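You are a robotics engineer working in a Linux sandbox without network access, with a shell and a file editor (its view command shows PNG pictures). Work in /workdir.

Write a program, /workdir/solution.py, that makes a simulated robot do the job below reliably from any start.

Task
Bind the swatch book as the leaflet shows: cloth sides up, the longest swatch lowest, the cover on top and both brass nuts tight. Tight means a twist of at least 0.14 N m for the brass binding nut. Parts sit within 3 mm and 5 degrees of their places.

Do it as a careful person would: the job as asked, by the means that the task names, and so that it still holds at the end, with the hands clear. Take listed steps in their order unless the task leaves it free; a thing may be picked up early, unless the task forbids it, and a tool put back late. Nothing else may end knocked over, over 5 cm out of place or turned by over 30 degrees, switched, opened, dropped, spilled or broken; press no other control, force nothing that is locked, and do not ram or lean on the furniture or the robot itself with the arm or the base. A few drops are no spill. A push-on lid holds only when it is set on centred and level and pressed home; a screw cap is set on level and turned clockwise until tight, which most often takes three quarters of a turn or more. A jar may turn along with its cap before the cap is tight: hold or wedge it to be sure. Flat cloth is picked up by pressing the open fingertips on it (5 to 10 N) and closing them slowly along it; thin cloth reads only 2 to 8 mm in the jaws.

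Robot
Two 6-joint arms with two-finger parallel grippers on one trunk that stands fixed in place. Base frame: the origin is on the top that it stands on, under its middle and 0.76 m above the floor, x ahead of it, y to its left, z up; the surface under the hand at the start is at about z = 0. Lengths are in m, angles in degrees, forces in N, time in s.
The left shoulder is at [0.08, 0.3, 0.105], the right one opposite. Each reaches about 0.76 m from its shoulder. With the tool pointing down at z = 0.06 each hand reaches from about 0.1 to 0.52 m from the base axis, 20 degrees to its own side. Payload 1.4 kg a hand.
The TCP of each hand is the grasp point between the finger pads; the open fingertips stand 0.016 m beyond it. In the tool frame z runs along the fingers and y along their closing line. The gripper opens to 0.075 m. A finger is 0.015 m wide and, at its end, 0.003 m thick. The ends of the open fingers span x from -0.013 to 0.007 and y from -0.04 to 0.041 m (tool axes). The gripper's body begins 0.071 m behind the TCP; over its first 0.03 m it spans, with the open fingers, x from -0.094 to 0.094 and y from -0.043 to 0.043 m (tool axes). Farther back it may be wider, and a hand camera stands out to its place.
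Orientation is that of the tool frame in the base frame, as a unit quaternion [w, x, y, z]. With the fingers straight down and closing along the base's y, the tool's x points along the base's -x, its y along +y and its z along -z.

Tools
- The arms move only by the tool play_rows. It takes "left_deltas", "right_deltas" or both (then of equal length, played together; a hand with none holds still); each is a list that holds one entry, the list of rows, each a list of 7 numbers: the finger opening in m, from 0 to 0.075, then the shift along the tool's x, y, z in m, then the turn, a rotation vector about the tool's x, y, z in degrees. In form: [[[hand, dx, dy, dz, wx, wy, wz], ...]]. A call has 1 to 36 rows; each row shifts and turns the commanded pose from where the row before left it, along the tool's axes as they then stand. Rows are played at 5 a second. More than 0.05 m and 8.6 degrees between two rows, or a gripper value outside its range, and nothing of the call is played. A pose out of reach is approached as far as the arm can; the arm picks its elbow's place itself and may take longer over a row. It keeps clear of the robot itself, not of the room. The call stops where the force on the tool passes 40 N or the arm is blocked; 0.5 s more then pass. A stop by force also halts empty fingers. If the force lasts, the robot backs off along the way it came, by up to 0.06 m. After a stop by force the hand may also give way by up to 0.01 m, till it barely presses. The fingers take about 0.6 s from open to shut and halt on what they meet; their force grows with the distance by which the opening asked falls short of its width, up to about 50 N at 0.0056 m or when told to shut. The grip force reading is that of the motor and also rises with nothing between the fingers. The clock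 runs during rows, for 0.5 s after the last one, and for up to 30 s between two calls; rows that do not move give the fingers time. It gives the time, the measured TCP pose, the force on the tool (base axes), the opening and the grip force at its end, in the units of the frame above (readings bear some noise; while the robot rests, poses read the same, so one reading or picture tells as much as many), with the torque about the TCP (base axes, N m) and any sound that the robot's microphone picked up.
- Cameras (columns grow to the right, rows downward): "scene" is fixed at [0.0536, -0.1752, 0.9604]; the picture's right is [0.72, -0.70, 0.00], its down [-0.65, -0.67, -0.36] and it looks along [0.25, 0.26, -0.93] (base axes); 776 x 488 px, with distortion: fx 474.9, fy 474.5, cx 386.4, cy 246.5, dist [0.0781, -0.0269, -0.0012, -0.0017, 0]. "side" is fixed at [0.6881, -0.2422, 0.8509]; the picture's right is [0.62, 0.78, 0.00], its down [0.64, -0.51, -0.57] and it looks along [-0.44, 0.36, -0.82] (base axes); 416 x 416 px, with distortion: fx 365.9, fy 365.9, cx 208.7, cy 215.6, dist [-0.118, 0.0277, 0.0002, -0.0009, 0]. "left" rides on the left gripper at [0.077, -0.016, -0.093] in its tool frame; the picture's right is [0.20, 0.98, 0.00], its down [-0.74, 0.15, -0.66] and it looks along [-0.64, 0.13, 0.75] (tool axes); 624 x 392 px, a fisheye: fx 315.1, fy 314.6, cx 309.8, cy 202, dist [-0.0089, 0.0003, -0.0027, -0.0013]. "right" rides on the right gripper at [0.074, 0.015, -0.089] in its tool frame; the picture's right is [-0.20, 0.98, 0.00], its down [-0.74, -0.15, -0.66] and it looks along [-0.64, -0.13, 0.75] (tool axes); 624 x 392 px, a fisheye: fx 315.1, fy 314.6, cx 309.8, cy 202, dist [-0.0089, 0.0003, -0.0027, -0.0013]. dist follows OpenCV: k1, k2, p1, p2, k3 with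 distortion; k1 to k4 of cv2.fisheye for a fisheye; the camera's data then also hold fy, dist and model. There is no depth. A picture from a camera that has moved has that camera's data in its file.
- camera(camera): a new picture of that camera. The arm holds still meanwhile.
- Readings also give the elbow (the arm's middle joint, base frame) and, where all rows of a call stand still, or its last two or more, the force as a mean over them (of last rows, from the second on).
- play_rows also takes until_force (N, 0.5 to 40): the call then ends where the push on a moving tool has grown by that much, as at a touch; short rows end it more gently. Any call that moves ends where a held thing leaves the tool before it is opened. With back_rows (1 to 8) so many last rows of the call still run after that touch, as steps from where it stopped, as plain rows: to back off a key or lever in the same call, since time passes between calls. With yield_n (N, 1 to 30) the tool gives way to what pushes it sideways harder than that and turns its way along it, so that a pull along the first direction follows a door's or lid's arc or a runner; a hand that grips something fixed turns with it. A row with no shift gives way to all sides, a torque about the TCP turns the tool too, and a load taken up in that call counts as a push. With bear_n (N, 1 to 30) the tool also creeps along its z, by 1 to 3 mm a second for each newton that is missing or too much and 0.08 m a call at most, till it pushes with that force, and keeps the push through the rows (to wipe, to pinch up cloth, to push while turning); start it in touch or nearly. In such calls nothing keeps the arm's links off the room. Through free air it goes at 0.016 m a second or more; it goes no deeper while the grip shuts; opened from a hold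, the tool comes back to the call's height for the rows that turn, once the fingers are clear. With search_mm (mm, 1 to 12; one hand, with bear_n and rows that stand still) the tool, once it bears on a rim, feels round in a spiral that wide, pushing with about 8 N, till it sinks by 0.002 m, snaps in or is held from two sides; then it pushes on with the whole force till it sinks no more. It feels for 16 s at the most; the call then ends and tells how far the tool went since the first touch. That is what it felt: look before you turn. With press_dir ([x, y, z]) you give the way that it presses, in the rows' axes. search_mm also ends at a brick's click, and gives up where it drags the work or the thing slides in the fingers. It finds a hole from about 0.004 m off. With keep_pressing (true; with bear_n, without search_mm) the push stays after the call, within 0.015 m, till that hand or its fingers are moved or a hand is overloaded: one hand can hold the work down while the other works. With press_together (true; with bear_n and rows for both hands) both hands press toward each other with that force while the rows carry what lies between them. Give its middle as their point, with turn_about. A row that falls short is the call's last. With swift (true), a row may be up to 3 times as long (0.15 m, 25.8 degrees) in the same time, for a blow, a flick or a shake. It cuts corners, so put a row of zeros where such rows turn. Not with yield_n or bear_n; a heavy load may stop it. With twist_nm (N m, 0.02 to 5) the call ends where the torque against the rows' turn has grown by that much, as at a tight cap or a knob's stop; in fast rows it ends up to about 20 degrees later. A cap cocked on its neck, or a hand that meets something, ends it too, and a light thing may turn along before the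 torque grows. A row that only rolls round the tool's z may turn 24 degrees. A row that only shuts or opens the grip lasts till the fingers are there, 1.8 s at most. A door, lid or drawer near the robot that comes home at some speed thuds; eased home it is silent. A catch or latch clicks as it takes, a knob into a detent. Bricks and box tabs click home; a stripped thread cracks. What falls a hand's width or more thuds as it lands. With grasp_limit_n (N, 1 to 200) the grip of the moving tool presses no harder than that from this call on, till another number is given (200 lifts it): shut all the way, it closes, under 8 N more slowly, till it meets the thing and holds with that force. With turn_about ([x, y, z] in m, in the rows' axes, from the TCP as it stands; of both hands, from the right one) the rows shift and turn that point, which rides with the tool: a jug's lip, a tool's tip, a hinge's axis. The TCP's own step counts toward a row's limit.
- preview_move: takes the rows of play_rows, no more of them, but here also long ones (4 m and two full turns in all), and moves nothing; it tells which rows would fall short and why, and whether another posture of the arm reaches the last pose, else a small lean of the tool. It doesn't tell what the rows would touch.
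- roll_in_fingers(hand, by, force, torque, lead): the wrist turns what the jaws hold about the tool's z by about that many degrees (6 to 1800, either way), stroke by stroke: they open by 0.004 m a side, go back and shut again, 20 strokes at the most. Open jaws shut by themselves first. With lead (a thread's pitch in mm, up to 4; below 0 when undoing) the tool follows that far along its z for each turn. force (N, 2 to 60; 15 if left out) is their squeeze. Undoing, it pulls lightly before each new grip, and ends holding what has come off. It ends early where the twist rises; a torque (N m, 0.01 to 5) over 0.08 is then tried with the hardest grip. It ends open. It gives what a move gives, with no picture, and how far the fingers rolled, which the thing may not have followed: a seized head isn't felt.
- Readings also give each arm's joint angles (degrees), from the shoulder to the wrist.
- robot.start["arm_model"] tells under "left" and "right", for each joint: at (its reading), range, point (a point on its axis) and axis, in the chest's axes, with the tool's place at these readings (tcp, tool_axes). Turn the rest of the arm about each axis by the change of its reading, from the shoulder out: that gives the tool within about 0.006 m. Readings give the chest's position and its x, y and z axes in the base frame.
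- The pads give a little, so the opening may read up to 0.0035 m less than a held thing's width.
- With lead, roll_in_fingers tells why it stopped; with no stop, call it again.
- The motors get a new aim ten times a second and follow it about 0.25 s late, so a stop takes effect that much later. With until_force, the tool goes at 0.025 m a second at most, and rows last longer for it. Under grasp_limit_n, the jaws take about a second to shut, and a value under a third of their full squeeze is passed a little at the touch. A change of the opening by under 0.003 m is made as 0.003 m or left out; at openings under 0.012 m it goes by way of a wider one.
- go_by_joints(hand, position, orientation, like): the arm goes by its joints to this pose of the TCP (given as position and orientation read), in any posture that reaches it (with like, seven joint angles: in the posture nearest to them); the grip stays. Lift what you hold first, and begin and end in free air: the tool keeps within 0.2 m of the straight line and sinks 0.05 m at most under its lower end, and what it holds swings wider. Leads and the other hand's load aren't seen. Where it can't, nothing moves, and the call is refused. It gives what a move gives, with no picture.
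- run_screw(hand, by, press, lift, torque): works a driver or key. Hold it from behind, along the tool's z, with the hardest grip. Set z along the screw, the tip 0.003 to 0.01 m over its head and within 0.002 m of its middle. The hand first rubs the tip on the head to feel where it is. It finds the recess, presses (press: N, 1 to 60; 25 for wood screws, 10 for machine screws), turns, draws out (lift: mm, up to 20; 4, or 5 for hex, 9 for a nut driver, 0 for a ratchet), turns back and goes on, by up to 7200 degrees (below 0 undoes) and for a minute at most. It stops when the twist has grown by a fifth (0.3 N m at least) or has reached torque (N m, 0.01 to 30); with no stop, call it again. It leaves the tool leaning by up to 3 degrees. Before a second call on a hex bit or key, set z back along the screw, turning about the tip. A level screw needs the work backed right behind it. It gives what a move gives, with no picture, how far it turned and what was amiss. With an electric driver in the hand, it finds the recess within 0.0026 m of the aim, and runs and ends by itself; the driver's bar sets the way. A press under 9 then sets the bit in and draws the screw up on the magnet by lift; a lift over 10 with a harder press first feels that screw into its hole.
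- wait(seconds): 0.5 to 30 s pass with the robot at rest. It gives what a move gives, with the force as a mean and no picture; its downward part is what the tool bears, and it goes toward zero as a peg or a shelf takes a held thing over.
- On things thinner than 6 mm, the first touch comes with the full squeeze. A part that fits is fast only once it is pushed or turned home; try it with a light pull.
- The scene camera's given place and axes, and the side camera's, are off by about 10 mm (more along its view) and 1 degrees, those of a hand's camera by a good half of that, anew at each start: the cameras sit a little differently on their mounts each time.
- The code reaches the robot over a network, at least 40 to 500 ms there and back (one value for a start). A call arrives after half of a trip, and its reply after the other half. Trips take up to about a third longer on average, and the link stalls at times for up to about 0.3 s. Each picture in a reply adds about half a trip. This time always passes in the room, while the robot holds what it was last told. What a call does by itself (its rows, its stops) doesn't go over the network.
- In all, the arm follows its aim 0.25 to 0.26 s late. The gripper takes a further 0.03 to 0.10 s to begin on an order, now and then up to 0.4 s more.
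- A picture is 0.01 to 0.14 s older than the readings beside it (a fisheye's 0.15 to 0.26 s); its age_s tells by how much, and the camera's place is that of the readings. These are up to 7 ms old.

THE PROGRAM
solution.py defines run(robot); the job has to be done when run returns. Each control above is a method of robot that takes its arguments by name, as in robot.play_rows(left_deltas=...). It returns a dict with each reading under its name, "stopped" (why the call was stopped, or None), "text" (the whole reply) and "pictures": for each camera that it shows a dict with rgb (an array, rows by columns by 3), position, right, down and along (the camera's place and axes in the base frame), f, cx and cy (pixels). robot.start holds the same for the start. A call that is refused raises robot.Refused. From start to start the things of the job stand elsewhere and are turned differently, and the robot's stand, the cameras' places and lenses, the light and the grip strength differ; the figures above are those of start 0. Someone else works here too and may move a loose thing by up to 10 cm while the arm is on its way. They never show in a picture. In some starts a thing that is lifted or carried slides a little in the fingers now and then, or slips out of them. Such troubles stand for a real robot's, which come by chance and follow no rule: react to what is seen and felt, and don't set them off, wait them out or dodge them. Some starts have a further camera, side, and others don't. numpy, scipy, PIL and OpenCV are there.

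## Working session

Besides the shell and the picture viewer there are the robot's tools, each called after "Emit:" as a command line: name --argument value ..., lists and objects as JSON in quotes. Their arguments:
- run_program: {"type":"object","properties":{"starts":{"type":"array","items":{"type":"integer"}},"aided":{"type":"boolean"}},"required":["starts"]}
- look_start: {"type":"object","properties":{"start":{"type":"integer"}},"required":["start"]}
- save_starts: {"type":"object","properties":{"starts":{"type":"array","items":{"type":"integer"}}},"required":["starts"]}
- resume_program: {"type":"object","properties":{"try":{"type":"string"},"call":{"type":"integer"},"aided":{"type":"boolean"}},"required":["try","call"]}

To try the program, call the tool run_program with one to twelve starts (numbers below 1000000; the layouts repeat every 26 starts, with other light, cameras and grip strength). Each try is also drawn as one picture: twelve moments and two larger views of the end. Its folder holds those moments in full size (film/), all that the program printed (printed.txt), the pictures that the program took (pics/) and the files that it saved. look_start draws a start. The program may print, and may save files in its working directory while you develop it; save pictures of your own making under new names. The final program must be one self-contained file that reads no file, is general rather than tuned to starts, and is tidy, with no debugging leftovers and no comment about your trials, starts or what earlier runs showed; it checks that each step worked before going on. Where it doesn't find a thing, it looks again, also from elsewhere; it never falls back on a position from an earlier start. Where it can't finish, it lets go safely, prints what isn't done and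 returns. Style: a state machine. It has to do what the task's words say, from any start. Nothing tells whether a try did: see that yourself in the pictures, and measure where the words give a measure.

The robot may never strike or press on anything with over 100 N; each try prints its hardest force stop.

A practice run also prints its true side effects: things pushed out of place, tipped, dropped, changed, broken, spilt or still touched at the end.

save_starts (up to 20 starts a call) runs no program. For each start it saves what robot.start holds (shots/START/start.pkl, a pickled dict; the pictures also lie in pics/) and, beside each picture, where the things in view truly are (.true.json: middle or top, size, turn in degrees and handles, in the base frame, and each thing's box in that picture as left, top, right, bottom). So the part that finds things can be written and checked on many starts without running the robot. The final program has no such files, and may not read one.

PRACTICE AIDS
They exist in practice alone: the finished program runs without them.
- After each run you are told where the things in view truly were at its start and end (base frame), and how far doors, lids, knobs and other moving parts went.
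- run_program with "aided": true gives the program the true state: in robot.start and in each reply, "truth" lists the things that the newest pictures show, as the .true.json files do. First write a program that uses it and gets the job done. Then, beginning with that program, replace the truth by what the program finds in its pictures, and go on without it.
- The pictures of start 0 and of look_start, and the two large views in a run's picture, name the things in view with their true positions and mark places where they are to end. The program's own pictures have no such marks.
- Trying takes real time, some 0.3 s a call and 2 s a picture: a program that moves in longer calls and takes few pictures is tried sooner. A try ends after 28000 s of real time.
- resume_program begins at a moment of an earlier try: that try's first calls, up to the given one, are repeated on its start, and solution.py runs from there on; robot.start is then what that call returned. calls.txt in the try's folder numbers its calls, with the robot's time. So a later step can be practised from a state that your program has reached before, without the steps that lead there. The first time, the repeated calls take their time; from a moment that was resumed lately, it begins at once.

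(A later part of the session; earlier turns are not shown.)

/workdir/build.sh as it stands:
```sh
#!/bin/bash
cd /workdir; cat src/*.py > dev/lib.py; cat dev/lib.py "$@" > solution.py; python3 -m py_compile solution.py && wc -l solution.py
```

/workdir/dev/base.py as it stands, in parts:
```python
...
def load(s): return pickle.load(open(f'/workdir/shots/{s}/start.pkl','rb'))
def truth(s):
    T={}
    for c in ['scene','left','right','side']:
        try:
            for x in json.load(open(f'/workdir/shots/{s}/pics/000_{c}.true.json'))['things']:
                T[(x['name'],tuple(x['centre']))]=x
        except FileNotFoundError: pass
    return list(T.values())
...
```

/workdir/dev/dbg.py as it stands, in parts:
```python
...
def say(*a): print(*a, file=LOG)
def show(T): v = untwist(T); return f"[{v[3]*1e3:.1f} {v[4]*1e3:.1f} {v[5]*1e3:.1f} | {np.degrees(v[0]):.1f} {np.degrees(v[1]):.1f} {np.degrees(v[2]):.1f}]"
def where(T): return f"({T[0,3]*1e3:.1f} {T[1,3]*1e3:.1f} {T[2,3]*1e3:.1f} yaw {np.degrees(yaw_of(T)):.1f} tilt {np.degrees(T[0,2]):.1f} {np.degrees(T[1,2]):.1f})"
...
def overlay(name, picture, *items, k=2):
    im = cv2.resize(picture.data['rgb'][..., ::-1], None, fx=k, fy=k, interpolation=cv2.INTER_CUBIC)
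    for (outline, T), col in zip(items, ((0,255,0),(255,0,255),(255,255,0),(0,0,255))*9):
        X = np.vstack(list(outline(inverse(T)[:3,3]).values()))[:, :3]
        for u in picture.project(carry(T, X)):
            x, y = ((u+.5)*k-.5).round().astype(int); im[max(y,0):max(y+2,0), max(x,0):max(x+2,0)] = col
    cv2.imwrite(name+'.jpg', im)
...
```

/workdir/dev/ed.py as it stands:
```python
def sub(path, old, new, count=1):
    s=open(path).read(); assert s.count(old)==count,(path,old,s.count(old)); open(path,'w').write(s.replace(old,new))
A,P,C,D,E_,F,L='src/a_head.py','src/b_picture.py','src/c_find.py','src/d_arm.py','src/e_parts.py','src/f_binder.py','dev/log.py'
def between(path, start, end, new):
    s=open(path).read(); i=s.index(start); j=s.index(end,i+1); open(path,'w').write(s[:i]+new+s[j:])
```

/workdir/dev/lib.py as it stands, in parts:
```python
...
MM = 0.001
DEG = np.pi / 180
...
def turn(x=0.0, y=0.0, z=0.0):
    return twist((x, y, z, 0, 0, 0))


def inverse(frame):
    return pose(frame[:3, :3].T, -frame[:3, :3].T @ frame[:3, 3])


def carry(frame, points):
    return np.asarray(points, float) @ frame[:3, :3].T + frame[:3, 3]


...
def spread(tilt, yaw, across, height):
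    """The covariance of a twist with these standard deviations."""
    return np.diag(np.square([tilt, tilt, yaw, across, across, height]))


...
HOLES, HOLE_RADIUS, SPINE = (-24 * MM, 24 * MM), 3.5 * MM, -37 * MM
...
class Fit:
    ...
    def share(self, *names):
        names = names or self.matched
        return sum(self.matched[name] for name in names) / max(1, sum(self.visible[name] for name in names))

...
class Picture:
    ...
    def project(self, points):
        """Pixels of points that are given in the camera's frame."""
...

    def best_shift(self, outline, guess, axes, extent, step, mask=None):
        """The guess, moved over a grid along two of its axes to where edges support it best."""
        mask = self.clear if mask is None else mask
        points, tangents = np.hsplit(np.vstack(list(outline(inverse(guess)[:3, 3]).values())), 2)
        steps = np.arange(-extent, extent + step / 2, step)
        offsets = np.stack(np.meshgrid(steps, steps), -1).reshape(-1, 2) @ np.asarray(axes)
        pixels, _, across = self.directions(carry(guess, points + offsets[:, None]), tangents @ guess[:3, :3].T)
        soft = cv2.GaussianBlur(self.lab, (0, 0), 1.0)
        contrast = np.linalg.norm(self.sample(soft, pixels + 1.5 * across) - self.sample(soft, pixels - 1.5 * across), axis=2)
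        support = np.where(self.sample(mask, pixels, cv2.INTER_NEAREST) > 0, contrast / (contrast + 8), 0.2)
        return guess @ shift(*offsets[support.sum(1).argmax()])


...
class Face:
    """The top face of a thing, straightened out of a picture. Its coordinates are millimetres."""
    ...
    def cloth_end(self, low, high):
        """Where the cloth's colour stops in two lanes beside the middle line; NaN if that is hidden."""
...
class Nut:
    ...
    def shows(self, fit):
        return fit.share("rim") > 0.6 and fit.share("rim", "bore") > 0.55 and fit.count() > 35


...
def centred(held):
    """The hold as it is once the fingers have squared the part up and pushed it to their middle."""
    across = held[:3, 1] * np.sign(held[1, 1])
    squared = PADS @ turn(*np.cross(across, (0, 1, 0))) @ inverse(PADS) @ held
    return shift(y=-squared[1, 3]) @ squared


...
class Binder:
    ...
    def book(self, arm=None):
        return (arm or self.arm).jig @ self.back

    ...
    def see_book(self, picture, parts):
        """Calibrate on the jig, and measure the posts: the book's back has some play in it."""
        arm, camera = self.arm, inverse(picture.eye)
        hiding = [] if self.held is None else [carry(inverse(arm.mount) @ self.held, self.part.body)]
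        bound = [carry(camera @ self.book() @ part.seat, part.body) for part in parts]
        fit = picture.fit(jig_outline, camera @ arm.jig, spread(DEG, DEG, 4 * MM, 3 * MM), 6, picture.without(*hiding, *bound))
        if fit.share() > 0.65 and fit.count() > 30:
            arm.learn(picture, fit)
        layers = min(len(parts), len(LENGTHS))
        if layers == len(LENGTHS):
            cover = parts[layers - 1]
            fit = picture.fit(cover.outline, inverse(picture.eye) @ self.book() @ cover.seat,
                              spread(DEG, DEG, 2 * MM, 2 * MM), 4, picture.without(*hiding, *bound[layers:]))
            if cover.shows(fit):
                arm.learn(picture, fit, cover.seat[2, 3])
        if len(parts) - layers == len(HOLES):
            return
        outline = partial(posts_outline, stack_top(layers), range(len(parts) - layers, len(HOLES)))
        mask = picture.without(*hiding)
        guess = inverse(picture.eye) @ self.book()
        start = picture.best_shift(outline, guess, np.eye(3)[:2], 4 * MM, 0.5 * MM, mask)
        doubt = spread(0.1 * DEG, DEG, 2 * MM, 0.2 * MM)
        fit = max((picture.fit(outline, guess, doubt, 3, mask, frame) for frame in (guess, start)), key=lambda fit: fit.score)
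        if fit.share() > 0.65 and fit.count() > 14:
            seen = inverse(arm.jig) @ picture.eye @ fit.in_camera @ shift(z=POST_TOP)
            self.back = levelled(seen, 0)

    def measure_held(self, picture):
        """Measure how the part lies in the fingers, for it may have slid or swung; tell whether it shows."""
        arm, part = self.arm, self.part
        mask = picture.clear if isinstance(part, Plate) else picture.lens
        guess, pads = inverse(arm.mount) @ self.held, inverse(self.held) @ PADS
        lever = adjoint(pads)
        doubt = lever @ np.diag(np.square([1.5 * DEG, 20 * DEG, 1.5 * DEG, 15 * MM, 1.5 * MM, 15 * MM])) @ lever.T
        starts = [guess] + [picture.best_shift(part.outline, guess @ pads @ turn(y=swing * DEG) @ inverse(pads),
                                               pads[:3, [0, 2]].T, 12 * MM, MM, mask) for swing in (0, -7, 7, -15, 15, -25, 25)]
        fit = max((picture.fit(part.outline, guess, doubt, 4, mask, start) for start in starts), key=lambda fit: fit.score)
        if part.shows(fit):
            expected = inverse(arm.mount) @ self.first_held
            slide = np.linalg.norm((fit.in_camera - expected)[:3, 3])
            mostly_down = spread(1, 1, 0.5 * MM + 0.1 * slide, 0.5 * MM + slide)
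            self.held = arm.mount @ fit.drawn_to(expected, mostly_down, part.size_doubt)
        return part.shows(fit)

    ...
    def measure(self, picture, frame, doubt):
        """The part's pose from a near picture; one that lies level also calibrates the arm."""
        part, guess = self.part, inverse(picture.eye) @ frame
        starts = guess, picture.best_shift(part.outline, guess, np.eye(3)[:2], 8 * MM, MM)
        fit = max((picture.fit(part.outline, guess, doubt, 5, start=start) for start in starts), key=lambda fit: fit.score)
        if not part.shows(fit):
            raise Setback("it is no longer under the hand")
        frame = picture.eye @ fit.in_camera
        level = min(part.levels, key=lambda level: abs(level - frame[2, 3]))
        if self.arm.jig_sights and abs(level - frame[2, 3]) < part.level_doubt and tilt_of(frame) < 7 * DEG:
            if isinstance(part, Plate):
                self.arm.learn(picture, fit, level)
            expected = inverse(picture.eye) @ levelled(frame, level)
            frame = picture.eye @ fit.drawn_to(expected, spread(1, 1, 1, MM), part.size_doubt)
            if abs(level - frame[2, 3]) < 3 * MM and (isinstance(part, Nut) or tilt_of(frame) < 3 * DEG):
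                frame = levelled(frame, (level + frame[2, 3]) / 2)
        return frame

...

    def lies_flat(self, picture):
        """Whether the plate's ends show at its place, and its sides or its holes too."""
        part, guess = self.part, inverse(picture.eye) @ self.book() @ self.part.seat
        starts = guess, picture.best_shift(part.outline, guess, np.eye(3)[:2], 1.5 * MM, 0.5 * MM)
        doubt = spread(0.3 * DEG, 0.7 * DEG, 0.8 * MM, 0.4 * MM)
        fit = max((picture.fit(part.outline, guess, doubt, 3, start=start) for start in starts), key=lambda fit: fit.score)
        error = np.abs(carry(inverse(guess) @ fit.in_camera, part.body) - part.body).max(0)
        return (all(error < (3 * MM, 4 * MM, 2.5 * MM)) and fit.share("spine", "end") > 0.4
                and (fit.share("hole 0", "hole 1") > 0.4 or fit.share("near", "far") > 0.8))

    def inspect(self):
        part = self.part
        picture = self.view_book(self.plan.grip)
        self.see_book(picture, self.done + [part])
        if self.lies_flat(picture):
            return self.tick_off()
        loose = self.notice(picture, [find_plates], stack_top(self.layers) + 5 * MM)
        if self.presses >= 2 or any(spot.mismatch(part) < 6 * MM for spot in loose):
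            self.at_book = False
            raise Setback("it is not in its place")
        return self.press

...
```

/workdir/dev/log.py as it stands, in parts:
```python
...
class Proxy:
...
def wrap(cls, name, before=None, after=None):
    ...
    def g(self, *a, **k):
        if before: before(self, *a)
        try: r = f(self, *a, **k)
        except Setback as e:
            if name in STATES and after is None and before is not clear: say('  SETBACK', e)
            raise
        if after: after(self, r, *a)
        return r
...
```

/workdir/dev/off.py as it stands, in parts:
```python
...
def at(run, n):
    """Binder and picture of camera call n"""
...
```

```bash
cd /workdir; for f in runs/01[2-6]_*/log.txt; do awk -v f=$f '/^ *[0-9.]+ #/{st=$0} /SETBACK/{print f, st, $0}' $f; done | cut -c6-200; grep -h "  ! " runs/01[2-6]_*/log.txt | grep -v twist_nm | sed 's/^ *! [0-9]* //' | cut -c1-140 | sed 's/[0-9.]\+/N/g' | sort | uniq -c | sort -rn | head -20
```

```text
012_start0/log.txt   64.1 #33 thread [0] right   SETBACK it is not in the fingers as it should be
012_start0/log.txt  155.4 #95 set_down [1] left   SETBACK there is no free place for it
012_start0/log.txt  156.8 #97 set_down [1] left   SETBACK there is no free place for it
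012_start0/log.txt  158.3 #99 set_down [1] left   SETBACK there is no free place for it
012_start0/log.txt  159.8 #101 set_down [1] left   SETBACK there is no free place for it
012_start0/log.txt  161.3 #103 set_down [1] left   SETBACK there is no free place for it
012_start1/log.txt  150.8 #86 approach [3] left   SETBACK it is not where it was seen
012_start1/log.txt  161.7 #93 approach [3] left   SETBACK it is not where it was seen
012_start1/log.txt  171.8 #100 approach [3] left   SETBACK it is not where it was seen
012_start1/log.txt  194.7 #115 approach [3] left   SETBACK it is not where it was seen
012_start1/log.txt  204.3 #120 approach [3] left   SETBACK it is not where it was seen
012_start18/log.txt  172.2 #97 approach [3] left   SETBACK it is not where it was seen
012_start18/log.txt  178.1 #102 approach [3] left   SETBACK it is not where it was seen
012_start18/log.txt  182.5 #107 approach [3] left   SETBACK it is not where it was seen
012_start18/log.txt  228.7 #131 approach [3] right   SETBACK it is not where it was seen
012_start18/log.txt  240.8 #137 approach [3] left   SETBACK it is not where it was seen
012_start2/log.txt  298.1 #211 thread [8] left   SETBACK it is not in the fingers as it should be
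012_start2/log.txt  360.3 #257 thread [9] left   SETBACK it is not in the fingers as it should be
012_start2/log.txt  411.2 #303 set_down [9] left   SETBACK it is not in the fingers as it should be
012_start2/log.txt  412.6 #305 set_down [9] left   SETBACK the left arm was stopped on its way: stopped in row 18 (left hand): the force on the tool passed its limit at 45 N (the readings are fro
012_start2/log.txt  419.0 #308 set_down [9] left   SETBACK the left arm was stopped on its way: None
012_start2/log.txt  423.6 #311 set_down [9] left   SETBACK it is not in the fingers as it should be
012_start25/log.txt  777.9 #410 regrip [9] left   SETBACK it is not on its post
012_start25/log.txt  796.9 #424 line_up [9] left   SETBACK it is not in the fingers as it should be
012_start25/log.txt 1098.6 #543 regrip [9] left   SETBACK it is not on its post
012_start25/log.txt 1116.2 #554 approach [9] left   SETBACK it is not where it was seen
012_start25/log.txt 1124.5 #559 approach [9] left   SETBACK it is not where it was seen
012_start4/log.txt   78.1 #46 approach [1] right   SETBACK the left arm was stopped on its way: None
012_start4/log.txt   87.6 #51 approach [1] left   SETBACK the left arm was stopped on its way: None
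012_start4/log.txt   90.9 #55 approach [1] left   SETBACK the left arm was stopped on its way: None
012_start4/log.txt   95.7 #61 grasp [1] left   SETBACK the left arm was stopped: None
012_start4/log.txt  100.5 #67 grasp [1] left   SETBACK the left arm was stopped: None
015_start0/log.txt  319.9 #165 line_up [5] right   SETBACK the right arm was stopped on its way: None
015_start0/log.txt  631.5 #334 thread [10] left   SETBACK it does not go onto the posts
015_start0/log.txt  745.9 #410 line_up [10] right   SETBACK it has slid too far in the fingers
015_start1/log.txt  164.5 #92 line_up [3] left   SETBACK the left arm was stopped on its way: None
015_start1/log.txt  360.4 #222 line_up [8] left   SETBACK it is not in the fingers as it should be
015_start1/log.txt  568.3 #325 approach [10] left   SETBACK it is not where it was seen
015_start1/log.txt  586.5 #338 approach [10] left   SETBACK it is not where it was seen
015_start1/log.txt  604.3 #351 approach [10] left   SETBACK it is not where it was seen
015_start1/log.txt  622.5 #364 approach [10] left   SETBACK it is not where it was seen
015_start1/log.txt  640.1 #377 approach [10] left   SETBACK it is not where it was seen
015_start1/log.txt  657.7 #390 approach [10] left   SETBACK it is not where it was seen
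015_start12/log.txt  247.0 #148 line_up [3] right   SETBACK the right arm was stopped on its way: None
015_start12/log.txt  253.2 #151 set_down [3] right   SETBACK the right arm was stopped on its way: None
015_start12/log.txt  257.4 #155 set_down [3] right   SETBACK the right arm was stopped on its way: None
015_start12/log.txt  261.7 #159 set_down [3] right   SETBACK the right arm was stopped on its way: None
015_start12/log.txt  265.9 #163 set_down [3] right   SETBACK the right arm was stopped on its way: None
015_start12/log.txt  270.3 #167 set_down [3] right   SETBACK the right arm was stopped on its way: None
015_start12/log.txt  274.6 #171 set_down [3] right   SETBACK the right arm was stopped on its way: None
015_start18/log.txt  371.2 #226 approach [8] left   SETBACK it is not where it was seen
015_start18/log.txt  405.6 #257 approach [9] left   SETBACK it is not where it was seen
015_start18/log.txt  674.9 #345 approach [10] left   SETBACK it is not where it was seen
015_start18/log.txt  691.4 #357 approach [10] left   SETBACK it is not where it was seen
015_start24/log.txt   49.8 #21 grasp [0] left   SETBACK the left arm was stopped: None
015_start24/log.txt   57.7 #26 recover [0] left   SETBACK the left arm was stopped: None
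015_start24/log.txt   58.5 #27 recover [0] left   SETBACK the left arm was stopped: None
015_start24/log.txt   59.3 #28 recover [0] left   SETBACK the left arm was stopped: None
015_start24/log.txt   60.0 #29 recover [0] left   SETBACK the left arm was stopped: None
015_start24/log.txt   60.8 #30 recover [0] left   SETBACK the left arm was stopped: None
015_start25/log.txt  201.8 #119 thread [3] right   SETBACK it has slid too far in the fingers
015_start25/log.txt  431.2 #277 grasp [9] left   SETBACK it is no longer under the hand
015_start25/log.txt  570.0 #337 approach [10] left   SETBACK it is not where it was seen
015_start4/log.txt   93.0 #48 choose [1] right   SETBACK no arm can take it from where it lies
015_start4/log.txt  101.2 #101 approach [1] right   SETBACK it is not where it was seen
015_start4/log.txt  126.6 #115 choose [1] left   SETBACK no arm can take it from where it lies
015_start4/log.txt  136.1 #168 choose [1] left   SETBACK no arm can take it from where it lies
015_start4/log.txt  145.3 #221 choose [1] left   SETBACK no arm can take it from where it lies
015_start4/log.txt  154.6 #274 choose [1] left   SETBACK no arm can take it from where it lies
015_start5/log.txt   71.7 #33 line_up [0] right   SETBACK the right arm was stopped on its way: None
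015_start5/log.txt  137.0 #71 choose [1] left   SETBACK no arm can take it from where it lies
015_start5/log.txt  169.4 #109 approach [1] left   SETBACK it is not where it was seen
015_start5/log.txt  191.6 #152 approach [1] left   SETBACK no arm can take it from where it lies
015_start5/log.txt  248.3 #220 choose [1] left   SETBACK no arm can take it from where it lies
015_start5/log.txt  271.3 #282 choose [1] left   SETBACK no arm can take it from where it lies
015_start5/log.txt  294.4 #344 choose [1] left   SETBACK no arm can take it from where it lies
015_start7/log.txt  372.1 #233 approach [9] left   SETBACK it is not where it was seen
015_start9/log.txt  176.1 #105 grasp [1] right   SETBACK the right arm was stopped: None
015_start9/log.txt  184.7 #110 recover [1] right   SETBACK the right arm was stopped: None
015_start9/log.txt  185.4 #111 recover [1] right   SETBACK the right arm was stopped: None
015_start9/log.txt  186.2 #112 recover [1] right   SETBACK the right arm was stopped: None
015_start9/log.txt  187.0 #113 recover [1] right   SETBACK the right arm was stopped: None
015_start9/log.txt  187.8 #114 recover [1] right   SETBACK the right arm was stopped: None
016_start30/log.txt  187.5 #177 inspect [1] left   SETBACK it is not in its place
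016_start30/log.txt  191.8 #183 approach [1] left   SETBACK it is not where it was seen
016_start30/log.txt  198.6 #188 survey [1] left   SETBACK it is not to be seen
016_start30/log.txt  329.4 #242 approach [1] right   SETBACK it is not where it was seen
016_start30/log.txt  406.0 #274 approach [1] right   SETBACK it is not where it was seen
016_start30/log.txt  484.2 #304 approach [1] right   SETBACK it is not where it was seen
016_start32/log.txt    0.0 #0 locate_jig [0] left   SETBACK the jig is not where it seemed to be
016_start32/log.txt   28.1 #11 locate_jig [0] left   SETBACK the jig is not where it seemed to be
016_start32/log.txt   91.4 #38 approach [0] left   SETBACK it is not where it was seen
016_start32/log.txt  385.7 #228 line_up [5] left   SETBACK the left arm was stopped: stopped in row 15 (left hand): the held thing left the tool; the commanded pose is now the measured one
016_start32/log.txt  445.4 #272 thread [6] right   SETBACK it does not go onto the posts
016_start34/log.txt  356.8 #233 line_up [6] right   SETBACK it has slid too far in the fingers
016_start35/log.txt  430.9 #293 approach [8] left   SETBACK it is not where it was seen
016_start39/log.txt  705.3 #330 line_up [10] left   SETBACK it is not in the fingers as it should be
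016_start41/log.txt   33.5 #18 approach [0] left   SETBACK the jig is not where it seemed to be
016_start41/log.txt   43.0 #23 approach [0] right   SETBACK the jig is not where it seemed to be
016_start41/log.txt   63.9 #45 set_down [0] right   SETBACK the right arm was stopped: it fell short
016_start41/log.txt  116.9 #78 line_up [0] left   SETBACK it is not in the fingers as it should be
016_start42/log.txt  222.0 #135 approach [5] left   SETBACK the jig is not where it seemed to be
016_start42/log.txt  231.6 #140 approach [5] right   SETBACK the jig is not where it seemed to be
016_start42/log.txt  243.3 #151 grasp [5] right   SETBACK the right arm was stopped: stopped in row 4 (right hand): the held thing left the tool; the commanded pose is now the measured one
016_start42/log.txt  307.2 #192 line_up [5] left   SETBACK it is not in the fingers as it should be
016_start50/log.txt   70.6 #95 approach [1] left   SETBACK no arm can take it from where it lies
016_start50/log.txt  102.2 #158 choose [1] left   SETBACK no arm can take it from where it lies
016_start50/log.txt  118.1 #219 choose [1] left   SETBACK no arm can take it from where it lies
016_start50/log.txt  133.9 #280 choose [1] left   SETBACK no arm can take it from where it lies
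016_start50/log.txt  150.4 #341 choose [1] left   SETBACK no arm can take it from where it lies
016_start50/log.txt  166.6 #402 choose [1] left   SETBACK no arm can take it from where it lies
     14 play_rows {} right hand out of reach, approached as far as the arm can: row N (row N: the arm would meet the other arm; short by N m and
      7 play_rows {} left hand out of reach, approached as far as the arm can: row N (row N: the arm would meet the other arm; short by N m and 
      4 play_rows {} the right forearm leant on something, up to N N
      4 play_rows {} left hand out of reach, approached as far as the arm can: row N (row N: the arm would meet the robot's body; short by N m a
      3 play_rows {} stops so far: N, the hardest at N N
      3 play_rows {} right hand out of reach, approached as far as the arm can: row N (row N: the arm would meet the other arm; short by N m a
      1 play_rows {} stops so far: N, the hardest at N N / stopped in row N (left hand): the force on the tool passed its limit at N N (the readi
      1 play_rows {} stopped in row N (right hand): the held thing left the tool; the commanded pose is now the measured one
      1 play_rows {} stopped in row N (left hand): the held thing left the tool; the commanded pose is now the measured one
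      1 play_rows {} right hand out of reach, approached as far as the arm can: row N (row N: the arm would meet the other arm; short by N m an
      1 play_rows {} left hand out of reach, approached as far as the arm can: row N (row N: the arm would meet the robot's body; short by N m
      1 play_rows {} left hand out of reach, approached as far as the arm can: row N (row N: the arm would meet the other arm; short by N m and N
```

```bash
cd /workdir; cat > /tmp/j.py <<'E'
import pickle,numpy as np
np.set_printoptions(precision=1,suppress=True,linewidth=200)
a,b=(pickle.load(open(f'/tmp/j{i}.pkl','rb')) for i in (0,1)); res={k:a[k]+b[k] for k in a}
for h in (.3,.4):
 for k in (0,1,2):
  def ok(x): return x[0]<3 and x[2]<2.5 and abs(x[8])<2.6+k*.7 and x[7]>h-.1*k and (x[5]+x[6])/2>.4
  print(h,k,{c:sum(ok(x[3]) for x in v) for c,v in res.items()})
E
python3 /tmp/j.py
```

```text
0.3 0 {'pos': np.int64(163), 'up4': np.int64(107), 'up8': np.int64(6), 'up15': np.int64(1), 'tilt': np.int64(45), 'side': np.int64(3), 'along': np.int64(4), 'next': np.int64(1)}
0.3 1 {'pos': np.int64(163), 'up4': np.int64(124), 'up8': np.int64(33), 'up15': np.int64(2), 'tilt': np.int64(51), 'side': np.int64(20), 'along': np.int64(5), 'next': np.int64(1)}
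0.3 2 {'pos': 164, 'up4': np.int64(148), 'up8': np.int64(53), 'up15': np.int64(9), 'tilt': np.int64(65), 'side': np.int64(32), 'along': np.int64(5), 'next': np.int64(4)}
0.4 0 {'pos': np.int64(159), 'up4': np.int64(91), 'up8': np.int64(2), 'up15': np.int64(0), 'tilt': np.int64(36), 'side': np.int64(0), 'along': np.int64(1), 'next': np.int64(0)}
0.4 1 {'pos': np.int64(163), 'up4': np.int64(107), 'up8': np.int64(6), 'up15': np.int64(1), 'tilt': np.int64(45), 'side': np.int64(3), 'along': np.int64(4), 'next': np.int64(1)}
0.4 2 {'pos': 164, 'up4': np.int64(134), 'up8': np.int64(35), 'up15': np.int64(5), 'tilt': np.int64(63), 'side': np.int64(15), 'along': np.int64(5), 'next': np.int64(4)}
```

```bash
cd /workdir; cat > /tmp/e3.py <<'E'
exec(open('/workdir/dev/ed.py').read())
between(F,'    def lies_flat(self','    def inspect(self','''    def lies_flat(self, picture):
        """Whether the plate shows at its place, with its cloth ending where it should; pressing adds to the evidence."""
        part, guess = self.part, inverse(picture.eye) @ self.book() @ self.part.seat
        starts = [guess] + [picture.best_shift(part.outline, guess @ turn(z=yaw * DEG), np.eye(3)[:2], 1.5 * MM, 0.5 * MM)
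                            for yaw in (0, -1.5, 1.5)]
        fit = picture.best_fit(part.outline, guess, spread(0.3 * DEG, 1.2 * DEG, 0.8 * MM, 0.4 * MM), 3, starts)
        error = inverse(guess) @ fit.in_camera
        rise = np.abs(carry(error, part.body) - part.body)[:, 2].max()
        length = Face(picture, fit.in_camera, (-45, 165), (-26, 27)).cloth_end(19, 24) - SPINE
        return (np.hypot(*error[:2, 3]) < 3 * MM and rise < 2.5 * MM and fit.share("near", "far") > 0.4
                and abs(length - part.length) < (2.6 + 0.7 * self.presses) * MM
                and fit.share("hole 0", "hole 1") > 0.35 - 0.1 * self.presses)

''')
sub(P,'    def best_shift(self','''    def best_fit(self, outline, guess, doubt, reach, starts, mask=None):
        return max((self.fit(outline, guess, doubt, reach, mask, start) for start in starts), key=lambda fit: fit.score)

    def best_shift(self''')
sub(F,'fit = max((picture.fit(outline, guess, doubt, 3, mask, frame) for frame in (guess, start)), key=lambda fit: fit.score)','fit = picture.best_fit(outline, guess, doubt, 3, (guess, start), mask)')
sub(F,'fit = max((picture.fit(part.outline, guess, doubt, 4, mask, start) for start in starts), key=lambda fit: fit.score)','fit = picture.best_fit(part.outline, guess, doubt, 4, starts, mask)')
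sub(F,'fit = max((picture.fit(part.outline, guess, doubt, 5, start=start) for start in starts), key=lambda fit: fit.score)','fit = picture.best_fit(part.outline, guess, doubt, 5, starts)')
E
python3 /tmp/e3.py; ./build.sh; grep -n -A14 "#32[0-9] grasp\|#330 line_up" runs/016_start39/log.txt | cut -c1-230 | head -60; grep "held.*rim" runs/01[56]_*/log.txt | sed 's/.*start\([0-9]*\).*rim:\([0-9]*\).*bore:\([0-9]*\).*wall:\([0-9]*\).*/\1 \2 \3 \4/' | awk '{n[$1]++; r[$1]+=$2; b[$1]+=$3; w[$1]+=$4; if(!($1 in m)||$2<m[$1])m[$1]=$2} END{for(k in n) printf "%s:%d r%.0f(min %d) b%.0f w%.0f | ", k,n[k],r[k]/n[k],m[k],b[k]/n[k],w[k]/n[k]}'
```

```text
1618 solution.py
287: 694.7 #325 grasp [10] left
288-    measure (257.3 -107.7 7.3 yaw -90.0 tilt 0.0 0.0) rim:43/48 bore:20/20 wall:19/22 TRUE(274 -102 7 yaw -129 tilt 0) TRUE(280 136 54 yaw 58 tilt 0)
289: 705.3 #330 line_up [10] left
290-    held NOT SEEN [-0.3 -2.2 -1.1 | -0.0 0.1 -0.3] at [193.7 -7.9 31.8 | -0.1 0.1 -0.6] rim:20/48 bore:18/20 wall:10/22 op 19.5 TRUE(278 -103 86 yaw -131 tilt 1) TRUE(280 136 54 yaw 58 tilt 0)
291-  SETBACK it is not in the fingers as it should be
292- 705.3 #331 recover [10] left
293- 707.4 #332 set_down [10] left
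294-    held  [-3.6 -0.3 2.5 | -0.7 3.9 -0.3] at [192.0 -4.3 35.6 | -0.7 3.8 -0.4] rim:29/48 bore:18/20 wall:9/22 op 19.5 TRUE(279 -105 86 yaw -131 tilt 1) TRUE(280 136 54 yaw 58 tilt 0)
295-    held  [2.8 -2.4 7.8 | -1.1 34.8 -0.0] at [-29.1 90.6 31.7 | -0.4 31.4 0.5] rim:31/48 bore:20/20 wall:4/22 op 19.5 TRUE(375 122 79 yaw -131 tilt 3) TRUE(280 136 54 yaw 58 tilt 0)
296-    seen 0@(363,116,14,-0)
297- 722.8 #342 choose [10] left
298-    plan left (362.6 116.4 13.8 yaw 90.0 tilt 0.0 0.0) S 0  over 0
299- 722.8 #343 approach [10] left
300-    seen 0@(364,116,14,0)
301-    measure (363.8 115.6 7.0 yaw 0.0 tilt 0.0 0.0) rim:48/48 bore:20/20 wall:21/22 TRUE(380 118 7 yaw -131 tilt 0) TRUE(280 136 54 yaw 58 tilt 0)
302-    plan left (363.8 115.6 14.0 yaw 90.0 tilt 0.0 0.0) S 0  over 0
303- 731.8 #346 grasp [10] left
0:34 r38(min 33) b14 w16 | 1:4 r39(min 39) b10 w17 | 2:8 r38(min 36) b16 w15 | 7:11 r36(min 32) b10 w16 | 18:10 r34(min 31) b9 w16 | 21:8 r38(min 36) b10 w17 | 25:8 r39(min 36) b16 w16 | 27:8 r39(min 37) b15 w16 | 31:8 r39(min 35) b15 w16 | 32:8 r39(min 35) b15 w16 | 34:8 r40(min 37) b15 w16 | 35:8 r40(min 36) b16 w9 | 38:9 r40(min 36) b13 w16 | 39:11 r36(min 20) b15 w14 | 41:8 r39(min 35) b14 w15 | 42:8 r40(min 37) b14 w17 | 44:10 r40(min 36) b14 w14 | 
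```

```bash
cd /workdir; cat > dev/t26.py <<'E'
exec(open('/workdir/dev/off.py').read())
ims=[]
for n in (331,333,336):
    B,p=at('016_start39',n); a=B.arm; print(n,B.held is not None and show(B.held))
    B.held=B.first_held=centred(B.first_held); B.measure_held(p); T=inverse(a.mount)@B.held
    overlay('/tmp/ov',p,(nut_outline,T),k=4); im=cv2.imread('/tmp/ov.jpg'); u=(p.project(T[:3,3])*4).astype(int)
    raw=cv2.resize(p.data['rgb'][...,::-1],None,fx=4,fy=4,interpolation=cv2.INTER_CUBIC)
    ims.append(np.vstack([x[u[1]-200:u[1]+200,u[0]-220:u[0]+220] for x in (raw,im)]))
cv2.imwrite('v/a.png',np.hstack(ims))
E
python3 dev/t26.py
```

```text
331 [-1.4 -2.2 6.7 | 0.5 -169.9 -0.1]
    held  [-0.4 0.6 0.0 | -0.5 -1.4 0.0] at [193.6 -5.1 32.9 | -0.6 -1.4 -0.3] rim:34/48 bore:16/20 wall:9/22 op 19.5 TRUE(278 -103 86 yaw -131 tilt 1) TRUE(280 136 54 yaw 58 tilt 0)
333 [-1.4 -2.2 6.7 | 0.5 -169.9 -0.1]
    held  [-0.3 0.5 -0.2 | -0.9 -0.6 -0.0] at [195.2 -3.4 32.9 | -0.9 -0.7 -0.1] rim:42/48 bore:15/20 wall:8/22 op 19.5 TRUE(279 -105 86 yaw -131 tilt 1) TRUE(280 136 54 yaw 58 tilt 0)
336 [-1.4 -2.2 6.7 | 0.5 -169.9 -0.1]
    held  [-0.7 0.6 0.2 | -0.1 -0.3 0.0] at [-32.2 93.6 24.0 | 0.7 -3.7 0.3] rim:29/48 bore:16/20 wall:10/22 op 19.5 TRUE(375 122 79 yaw -131 tilt 3) TRUE(280 136 54 yaw 58 tilt 0)
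```

View /workdir/v/a.png

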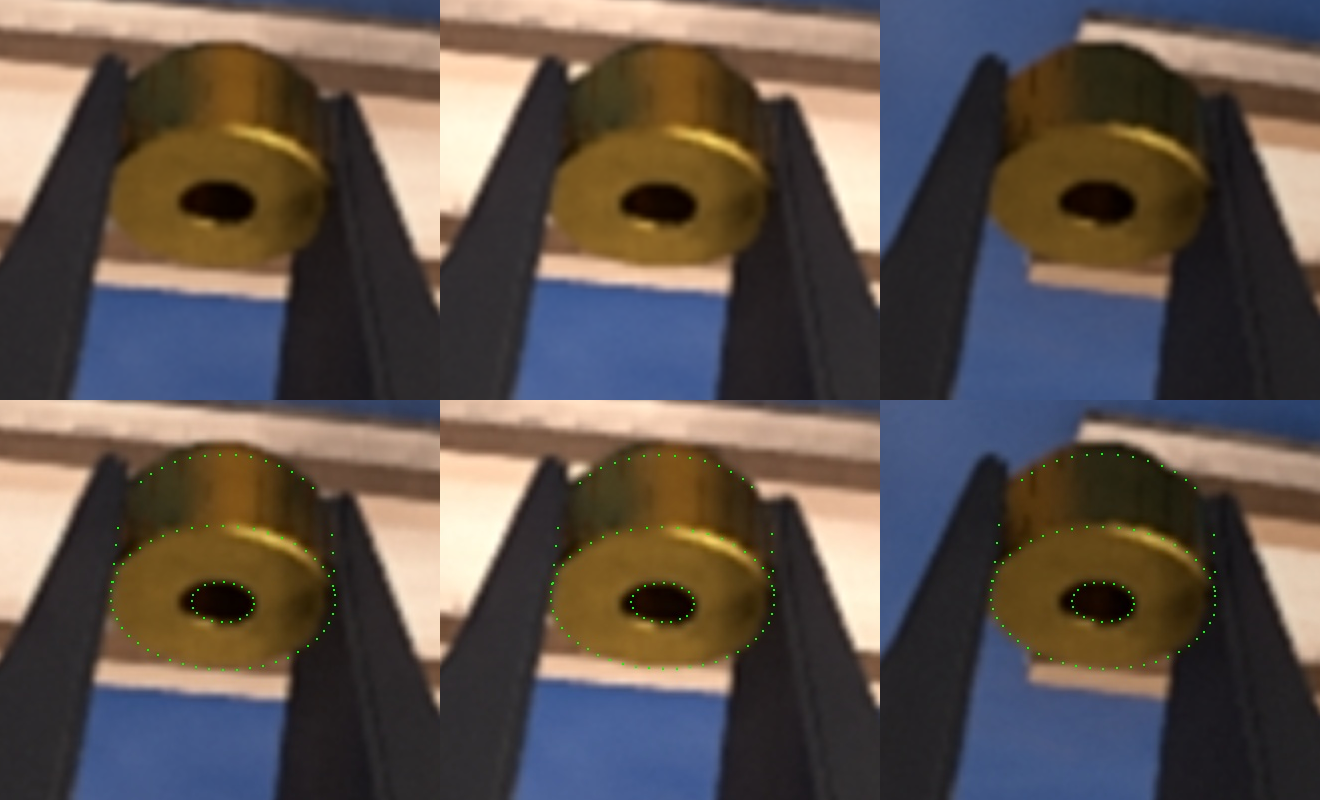

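```bash
cd /workdir; python3 - <<'E'
import sys; sys.path.insert(0,'dev')
from base import *
import collections
c=collections.Counter()
for s in range(26):
    for x in truth(s):
        if 'binding nut' in x['name']: c[tuple(x['size'])]+=1
print(c)
E
grep "held.*rim" runs/01[56]_*/log.txt | sed 's/.*start\([0-9]*\).*op \([0-9.]*\).*/\1 \2/' | sort -n | uniq | awk '{a[$1]=a[$1]" "$2} END{for(k in a) print k":"a[k]}' | sort -n | tr '\n' '|'; grep -h "held.*rim" runs/016_start3[1245]/log.txt | cut -c1-150 | head -24
```

```text
Counter({(0.021, 0.021, 0.014): 52})
0: 19.1 19.4|1: 19.8|2: 19.3 19.6|7: 19.2 19.4|18: 19.4|21: 19.2 19.8|25: 19.6 19.8|27: 19.6 19.8|31: 19.4 19.7|32: 19.2 19.4|34: 19.3 19.5 19.6|35: 19.6 19.8|38: 19.3 19.6|39: 19.2 19.5 19.8|41: 19.2 19.7|42: 19.3 19.7|44: 19.2 19.6 19.9|    held  [0.3 -0.1 1.3 | 0.1 4.3 0.3] at [6.4 -82.5 33.4 | 1.2 4.3 -43.3] rim:35/48 bore:12/20 wall:17/22 op 19.4 TRUE(198 132 86 yaw 93 tilt 0) TRUE
    held  [0.3 -0.1 0.4 | 0.0 -2.2 0.3] at [-13.1 5.6 23.3 | 8.7 -2.0 156.5] rim:39/48 bore:14/20 wall:18/22 op 19.4 TRUE(287 151 78 yaw -66 tilt 5) T
    held  [0.3 -0.1 0.4 | 0.3 -1.7 0.3] at [-0.7 1.1 13.8 | 0.0 0.2 156.6] rim:41/48 bore:16/20 wall:16/22 op 19.4 TRUE(282 137 69 yaw -67 tilt 1) TRU
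    held  [0.2 -0.1 0.5 | 0.1 -2.2 0.3] at [-0.3 -0.6 5.3 | 0.4 -0.8 156.9] rim:40/48 bore:14/20 wall:16/22 op 19.4 TRUE(281 138 60 yaw -66 tilt 0) TR
    held  [-0.6 -0.2 -0.6 | -0.1 -1.4 -0.4] at [-62.0 112.0 30.3 | -2.2 -0.5 -178.6] rim:35/48 bore:14/20 wall:16/22 op 19.7 TRUE(280 136 54 yaw -75 t
    held  [-0.7 -0.4 -0.4 | 0.1 -1.6 -0.4] at [-12.1 8.5 24.7 | 0.2 0.1 149.5] rim:41/48 bore:16/20 wall:17/22 op 19.7 TRUE(280 136 54 yaw -75 tilt 0)
    held  [-0.7 -0.5 -0.2 | 0.2 -1.4 -0.4] at [0.1 0.8 14.2 | -0.2 0.0 149.4] rim:38/48 bore:18/20 wall:14/22 op 19.7 TRUE(280 136 54 yaw -75 tilt 0) 
    held  [-0.9 -0.3 -0.8 | 0.3 -3.5 -0.4] at [1.6 -0.2 6.3 | 2.1 -0.6 149.2] rim:41/48 bore:16/20 wall:16/22 op 19.7 TRUE(281 137 54 yaw -76 tilt 0) 
    held  [-1.3 0.0 -2.7 | -0.2 -1.8 -0.1] at [-42.3 99.5 29.9 | -2.7 0.0 -179.9] rim:41/48 bore:17/20 wall:17/22 op 19.4 TRUE(132 77 7 yaw 136 tilt 0
    held  [-1.3 -0.0 -2.7 | -0.1 -2.6 -0.1] at [-15.1 5.6 25.1 | 1.5 0.1 159.6] rim:39/48 bore:12/20 wall:15/22 op 19.4 TRUE(132 77 7 yaw 136 tilt 0) 
    held  [-1.5 -0.1 -2.5 | 0.3 -1.5 -0.1] at [-2.1 1.7 14.5 | -1.2 0.5 159.5] rim:40/48 bore:13/20 wall:16/22 op 19.4 TRUE(132 77 7 yaw 136 tilt 0) T
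    held  [-1.6 -0.1 -2.4 | 0.2 -2.7 -0.1] at [0.1 0.3 5.4 | 1.6 -0.3 159.1] rim:43/48 bore:11/20 wall:16/22 op 19.4 TRUE(132 77 7 yaw 136 tilt 0) TRU
    held  [-0.5 0.1 0.5 | -0.5 -3.4 -0.2] at [14.3 -146.2 33.0 | -0.7 -2.8 -0.6] rim:35/48 bore:13/20 wall:16/22 op 19.2 TRUE(136 74 87 yaw 136 tilt 0
    held  [-0.6 0.0 0.8 | -0.6 -2.5 -0.2] at [-13.8 6.2 24.3 | -0.9 0.1 152.4] rim:39/48 bore:16/20 wall:15/22 op 19.2 TRUE(286 103 79 yaw -72 tilt 2)
    held  [-0.6 0.0 0.9 | -0.4 -2.4 -0.2] at [-1.7 0.4 14.5 | -0.3 0.1 152.5] rim:35/48 bore:19/20 wall:15/22 op 19.2 TRUE(281 91 69 yaw -71 tilt 1) T
    held  [-0.7 0.1 0.2 | -0.3 -4.5 -0.2] at [0.3 -0.5 4.7 | 2.5 -0.7 152.2] rim:39/48 bore:17/20 wall:16/22 op 19.2 TRUE(281 89 60 yaw -72 tilt 0) TR
    held  [-0.8 0.3 0.0 | -0.1 -1.5 -0.1] at [103.3 -109.8 31.9 | -0.2 -1.6 -0.2] rim:40/48 bore:10/20 wall:16/22 op 19.6 TRUE(503 124 7 yaw 81 tilt 0
    held  [-0.8 0.2 0.1 | -0.4 -1.6 -0.1] at [-13.4 7.1 23.4 | 0.2 -0.2 155.8] rim:44/48 bore:15/20 wall:17/22 op 19.6 TRUE(503 124 7 yaw 81 tilt 0) T
    held  [-0.7 0.2 0.1 | -0.3 -1.1 -0.1] at [-1.4 1.3 14.0 | -0.5 0.4 155.1] rim:41/48 bore:16/20 wall:15/22 op 19.6 TRUE(503 124 7 yaw 81 tilt 0) TR
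    held  [-0.8 0.1 0.1 | -0.4 -1.3 -0.1] at [-0.6 0.4 5.2 | 0.1 -0.5 155.2] rim:42/48 bore:13/20 wall:13/22 op 19.6 TRUE(503 124 7 yaw 81 tilt 0) TRU
    held  [-0.9 0.3 0.8 | -1.4 0.8 -0.5] at [-29.0 222.3 32.1 | -1.1 -2.3 179.0] rim:38/48 bore:14/20 wall:18/22 op 19.5 TRUE(501 125 86 yaw 81 tilt 0
    held  [-0.9 -0.1 0.7 | -1.0 -0.7 -0.5] at [-12.7 8.0 23.1 | 2.1 0.1 148.1] rim:38/48 bore:16/20 wall:17/22 op 19.5 TRUE(288 103 77 yaw 50 tilt 2) 
    held  [-0.9 -0.1 0.8 | -0.6 -0.9 -0.5] at [-0.3 1.4 14.8 | 0.6 0.1 148.0] rim:37/48 bore:18/20 wall:16/22 op 19.5 TRUE(281 89 68 yaw 50 tilt 1) TR
    held  [-0.9 -0.1 0.7 | -0.5 -1.0 -0.5] at [0.1 0.9 6.3 | 0.3 -0.1 147.8] rim:39/48 bore:19/20 wall:16/22 op 19.3 TRUE(281 88 60 yaw 50 tilt 1) TRU
```

```bash
cd /workdir; python3 - <<'E'
exec(open('/workdir/dev/ed.py').read())
sub(E_,'fit.share("rim") > 0.6 and','fit.share("rim") > 0.5 and')
E
sed -n '/#3[0-9] lay_down/,/SETBACK/p' runs/016_start50/log.txt | cut -c1-200 | head -20; ls runs/016_start50/cp | sort -n | tr '\n' ' '; cat > /tmp/res.py <<'E'

RESUME='/workdir/runs/016_start50/cp/40.pkl'
_t2=Binder.tick_off
def _t3(B):
    r=_t2(B)
    if len(B.done)>=2: B.todo=[]
    return r
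Binder.tick_off=_t3
wrap(Binder,'is_clear',None,lambda B,r,arm,*g: say('      clear',r,arm.side,where(g[-2]),'' if r else B.robot.last[:200].replace('\n',' ')))
_ga=Proxy.__getattr__
def _ga2(s,name):
    f=_ga(s,name)
    def call(**k):
        r=f(**k); s.last=r.get('text',''); return r
    return call
Proxy.__getattr__=_ga2
E
./build.sh dev/dbg.py dev/log.py /tmp/res.py
```

```text
  63.3 #35 lay_down [0] left
  67.9 #38 inspect [0] left
    book (270.1 210.6 0.0 yaw -90.3 tilt 0.0 0.0) back [-0.4 -0.6 0.0 | 0.0 0.0 -0.1] inner:13/14 outer:112/112 |  | post 0:22/32 post 1:31/32 BACK(280 160 yaw -90)
    flat True spine:18/18 near:29/50 far:29/50 hole 0:14/20 hole 1:15/20 end:14/14 [0.6 -0.5 0.4 | 0.1 0.2 -0.0] TRUE(279 162 13 yaw -90 tilt 0)
    DONE the swatch of 175 mm
  70.6 #40 choose [1] left
    plan left (147.4 383.2 17.0 yaw -77.7 tilt 0.0 0.0) S -21 via stopover over 0
  70.6 #95 approach [1] left
    seen 97@(320,389,18,-78) 163@(148,385,18,-78) 133@(235,387,15,-78) 154@(400,435,16,-78)
    measure (157.3 341.1 15.3 yaw -77.8 tilt 0.0 0.0) spine:18/18 near:23/23 far:46/47 hole 0:20/20 hole 1:12/20 end:11/11 TRUE(167 343 15 yaw -78 tilt 0)
  SETBACK no arm can take it from where it lies
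0.pkl 7.pkl 15.pkl 16.pkl 19.pkl 24.pkl 28.pkl 35.pkl 38.pkl 40.pkl 95.pkl 155.pkl 158.pkl 216.pkl 219.pkl 277.pkl 280.pkl 338.pkl 341.pkl 399.pkl 402.pkl 460.pkl 1741 solution.py
```

Emit:
resume_program --try "016_start50" --call 40 --aided true

```text
start 50: the program ran to its end; ended at 158 s after 130 calls; force stops 0; side effects: none; picture: runs/017_start50/film.png
truly, at the start (base frame, m): blue canvas swatch middle [0.263, -0.118, 0.015], turned -91.0 degrees; beige canvas swatch middle [0.167, 0.343, 0.015], turned -78.0 degrees; green canvas swatch middle [0.416, 0.398, 0.015], turned -78.0 degrees; yellow canvas swatch middle [0.094, -0.114, 0.015], turned -91.0 degrees; red canvas swatch middle [0.25, 0.361, 0.015], turned -78.0 degrees; grey canvas swatch middle [0.348, -0.119, 0.015], turned -91.0 degrees; teal canvas swatch middle [0.178, -0.116, 0.015], turned -91.0 degrees; orange canvas swatch middle [0.333, 0.379, 0.015], turned -78.0 degrees; swatch book cover middle [0.407, 0.207, 0.015], turned -108.0 degrees; brass binding nut middle [0.439, -0.056, 0.007], turned -46.0 degrees; brass binding nut middle [0.342, 0.007, 0.007], turned 141.0 degrees; rain hood middle [0.36, -0.3, 0.016], turned 0.0 degrees; swatch rest middle [0.407, 0.207, 0.007], turned -108.0 degrees; cover pole middle [0.38, -0.45, 0.099], turned 0.0 degrees; knurled hood nut middle [0.5, -0.39, 0.012], turned 0.0 degrees; swatch rest middle [0.291, 0.37, 0.007], turned -78.0 degrees
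truly, at the end (base frame, m): blue canvas swatch middle [0.278, 0.162, 0.013], turned -91.0 degrees; beige canvas swatch middle [0.278, 0.167, 0.017], turned -90.0 degrees; green canvas swatch middle [0.416, 0.398, 0.015], turned -78.0 degrees; yellow canvas swatch middle [0.094, -0.114, 0.015], turned -91.0 degrees; red canvas swatch middle [0.25, 0.361, 0.015], turned -78.0 degrees; grey canvas swatch middle [0.348, -0.119, 0.015], turned -91.0 degrees; teal canvas swatch middle [0.178, -0.116, 0.015], turned -91.0 degrees; orange canvas swatch middle [0.333, 0.379, 0.015], turned -78.0 degrees; swatch book cover middle [0.407, 0.207, 0.015], turned -108.0 degrees; brass binding nut middle [0.439, -0.056, 0.007], turned -46.0 degrees; brass binding nut middle [0.342, 0.007, 0.007], turned 141.0 degrees; scrap tray middle [0.215, -0.46, 0.014], turned 0.0 degrees; swatch rest middle [0.291, 0.37, 0.007], turned -78.0 degrees; cracked louver middle [0.23, -0.31, 0.017], turned 0.0 degrees; cover pole middle [0.38, -0.45, 0.099], turned 0.0 degrees; rain hood middle [0.36, -0.3, 0.016], turned 0.0 degrees
The book is bound.
```

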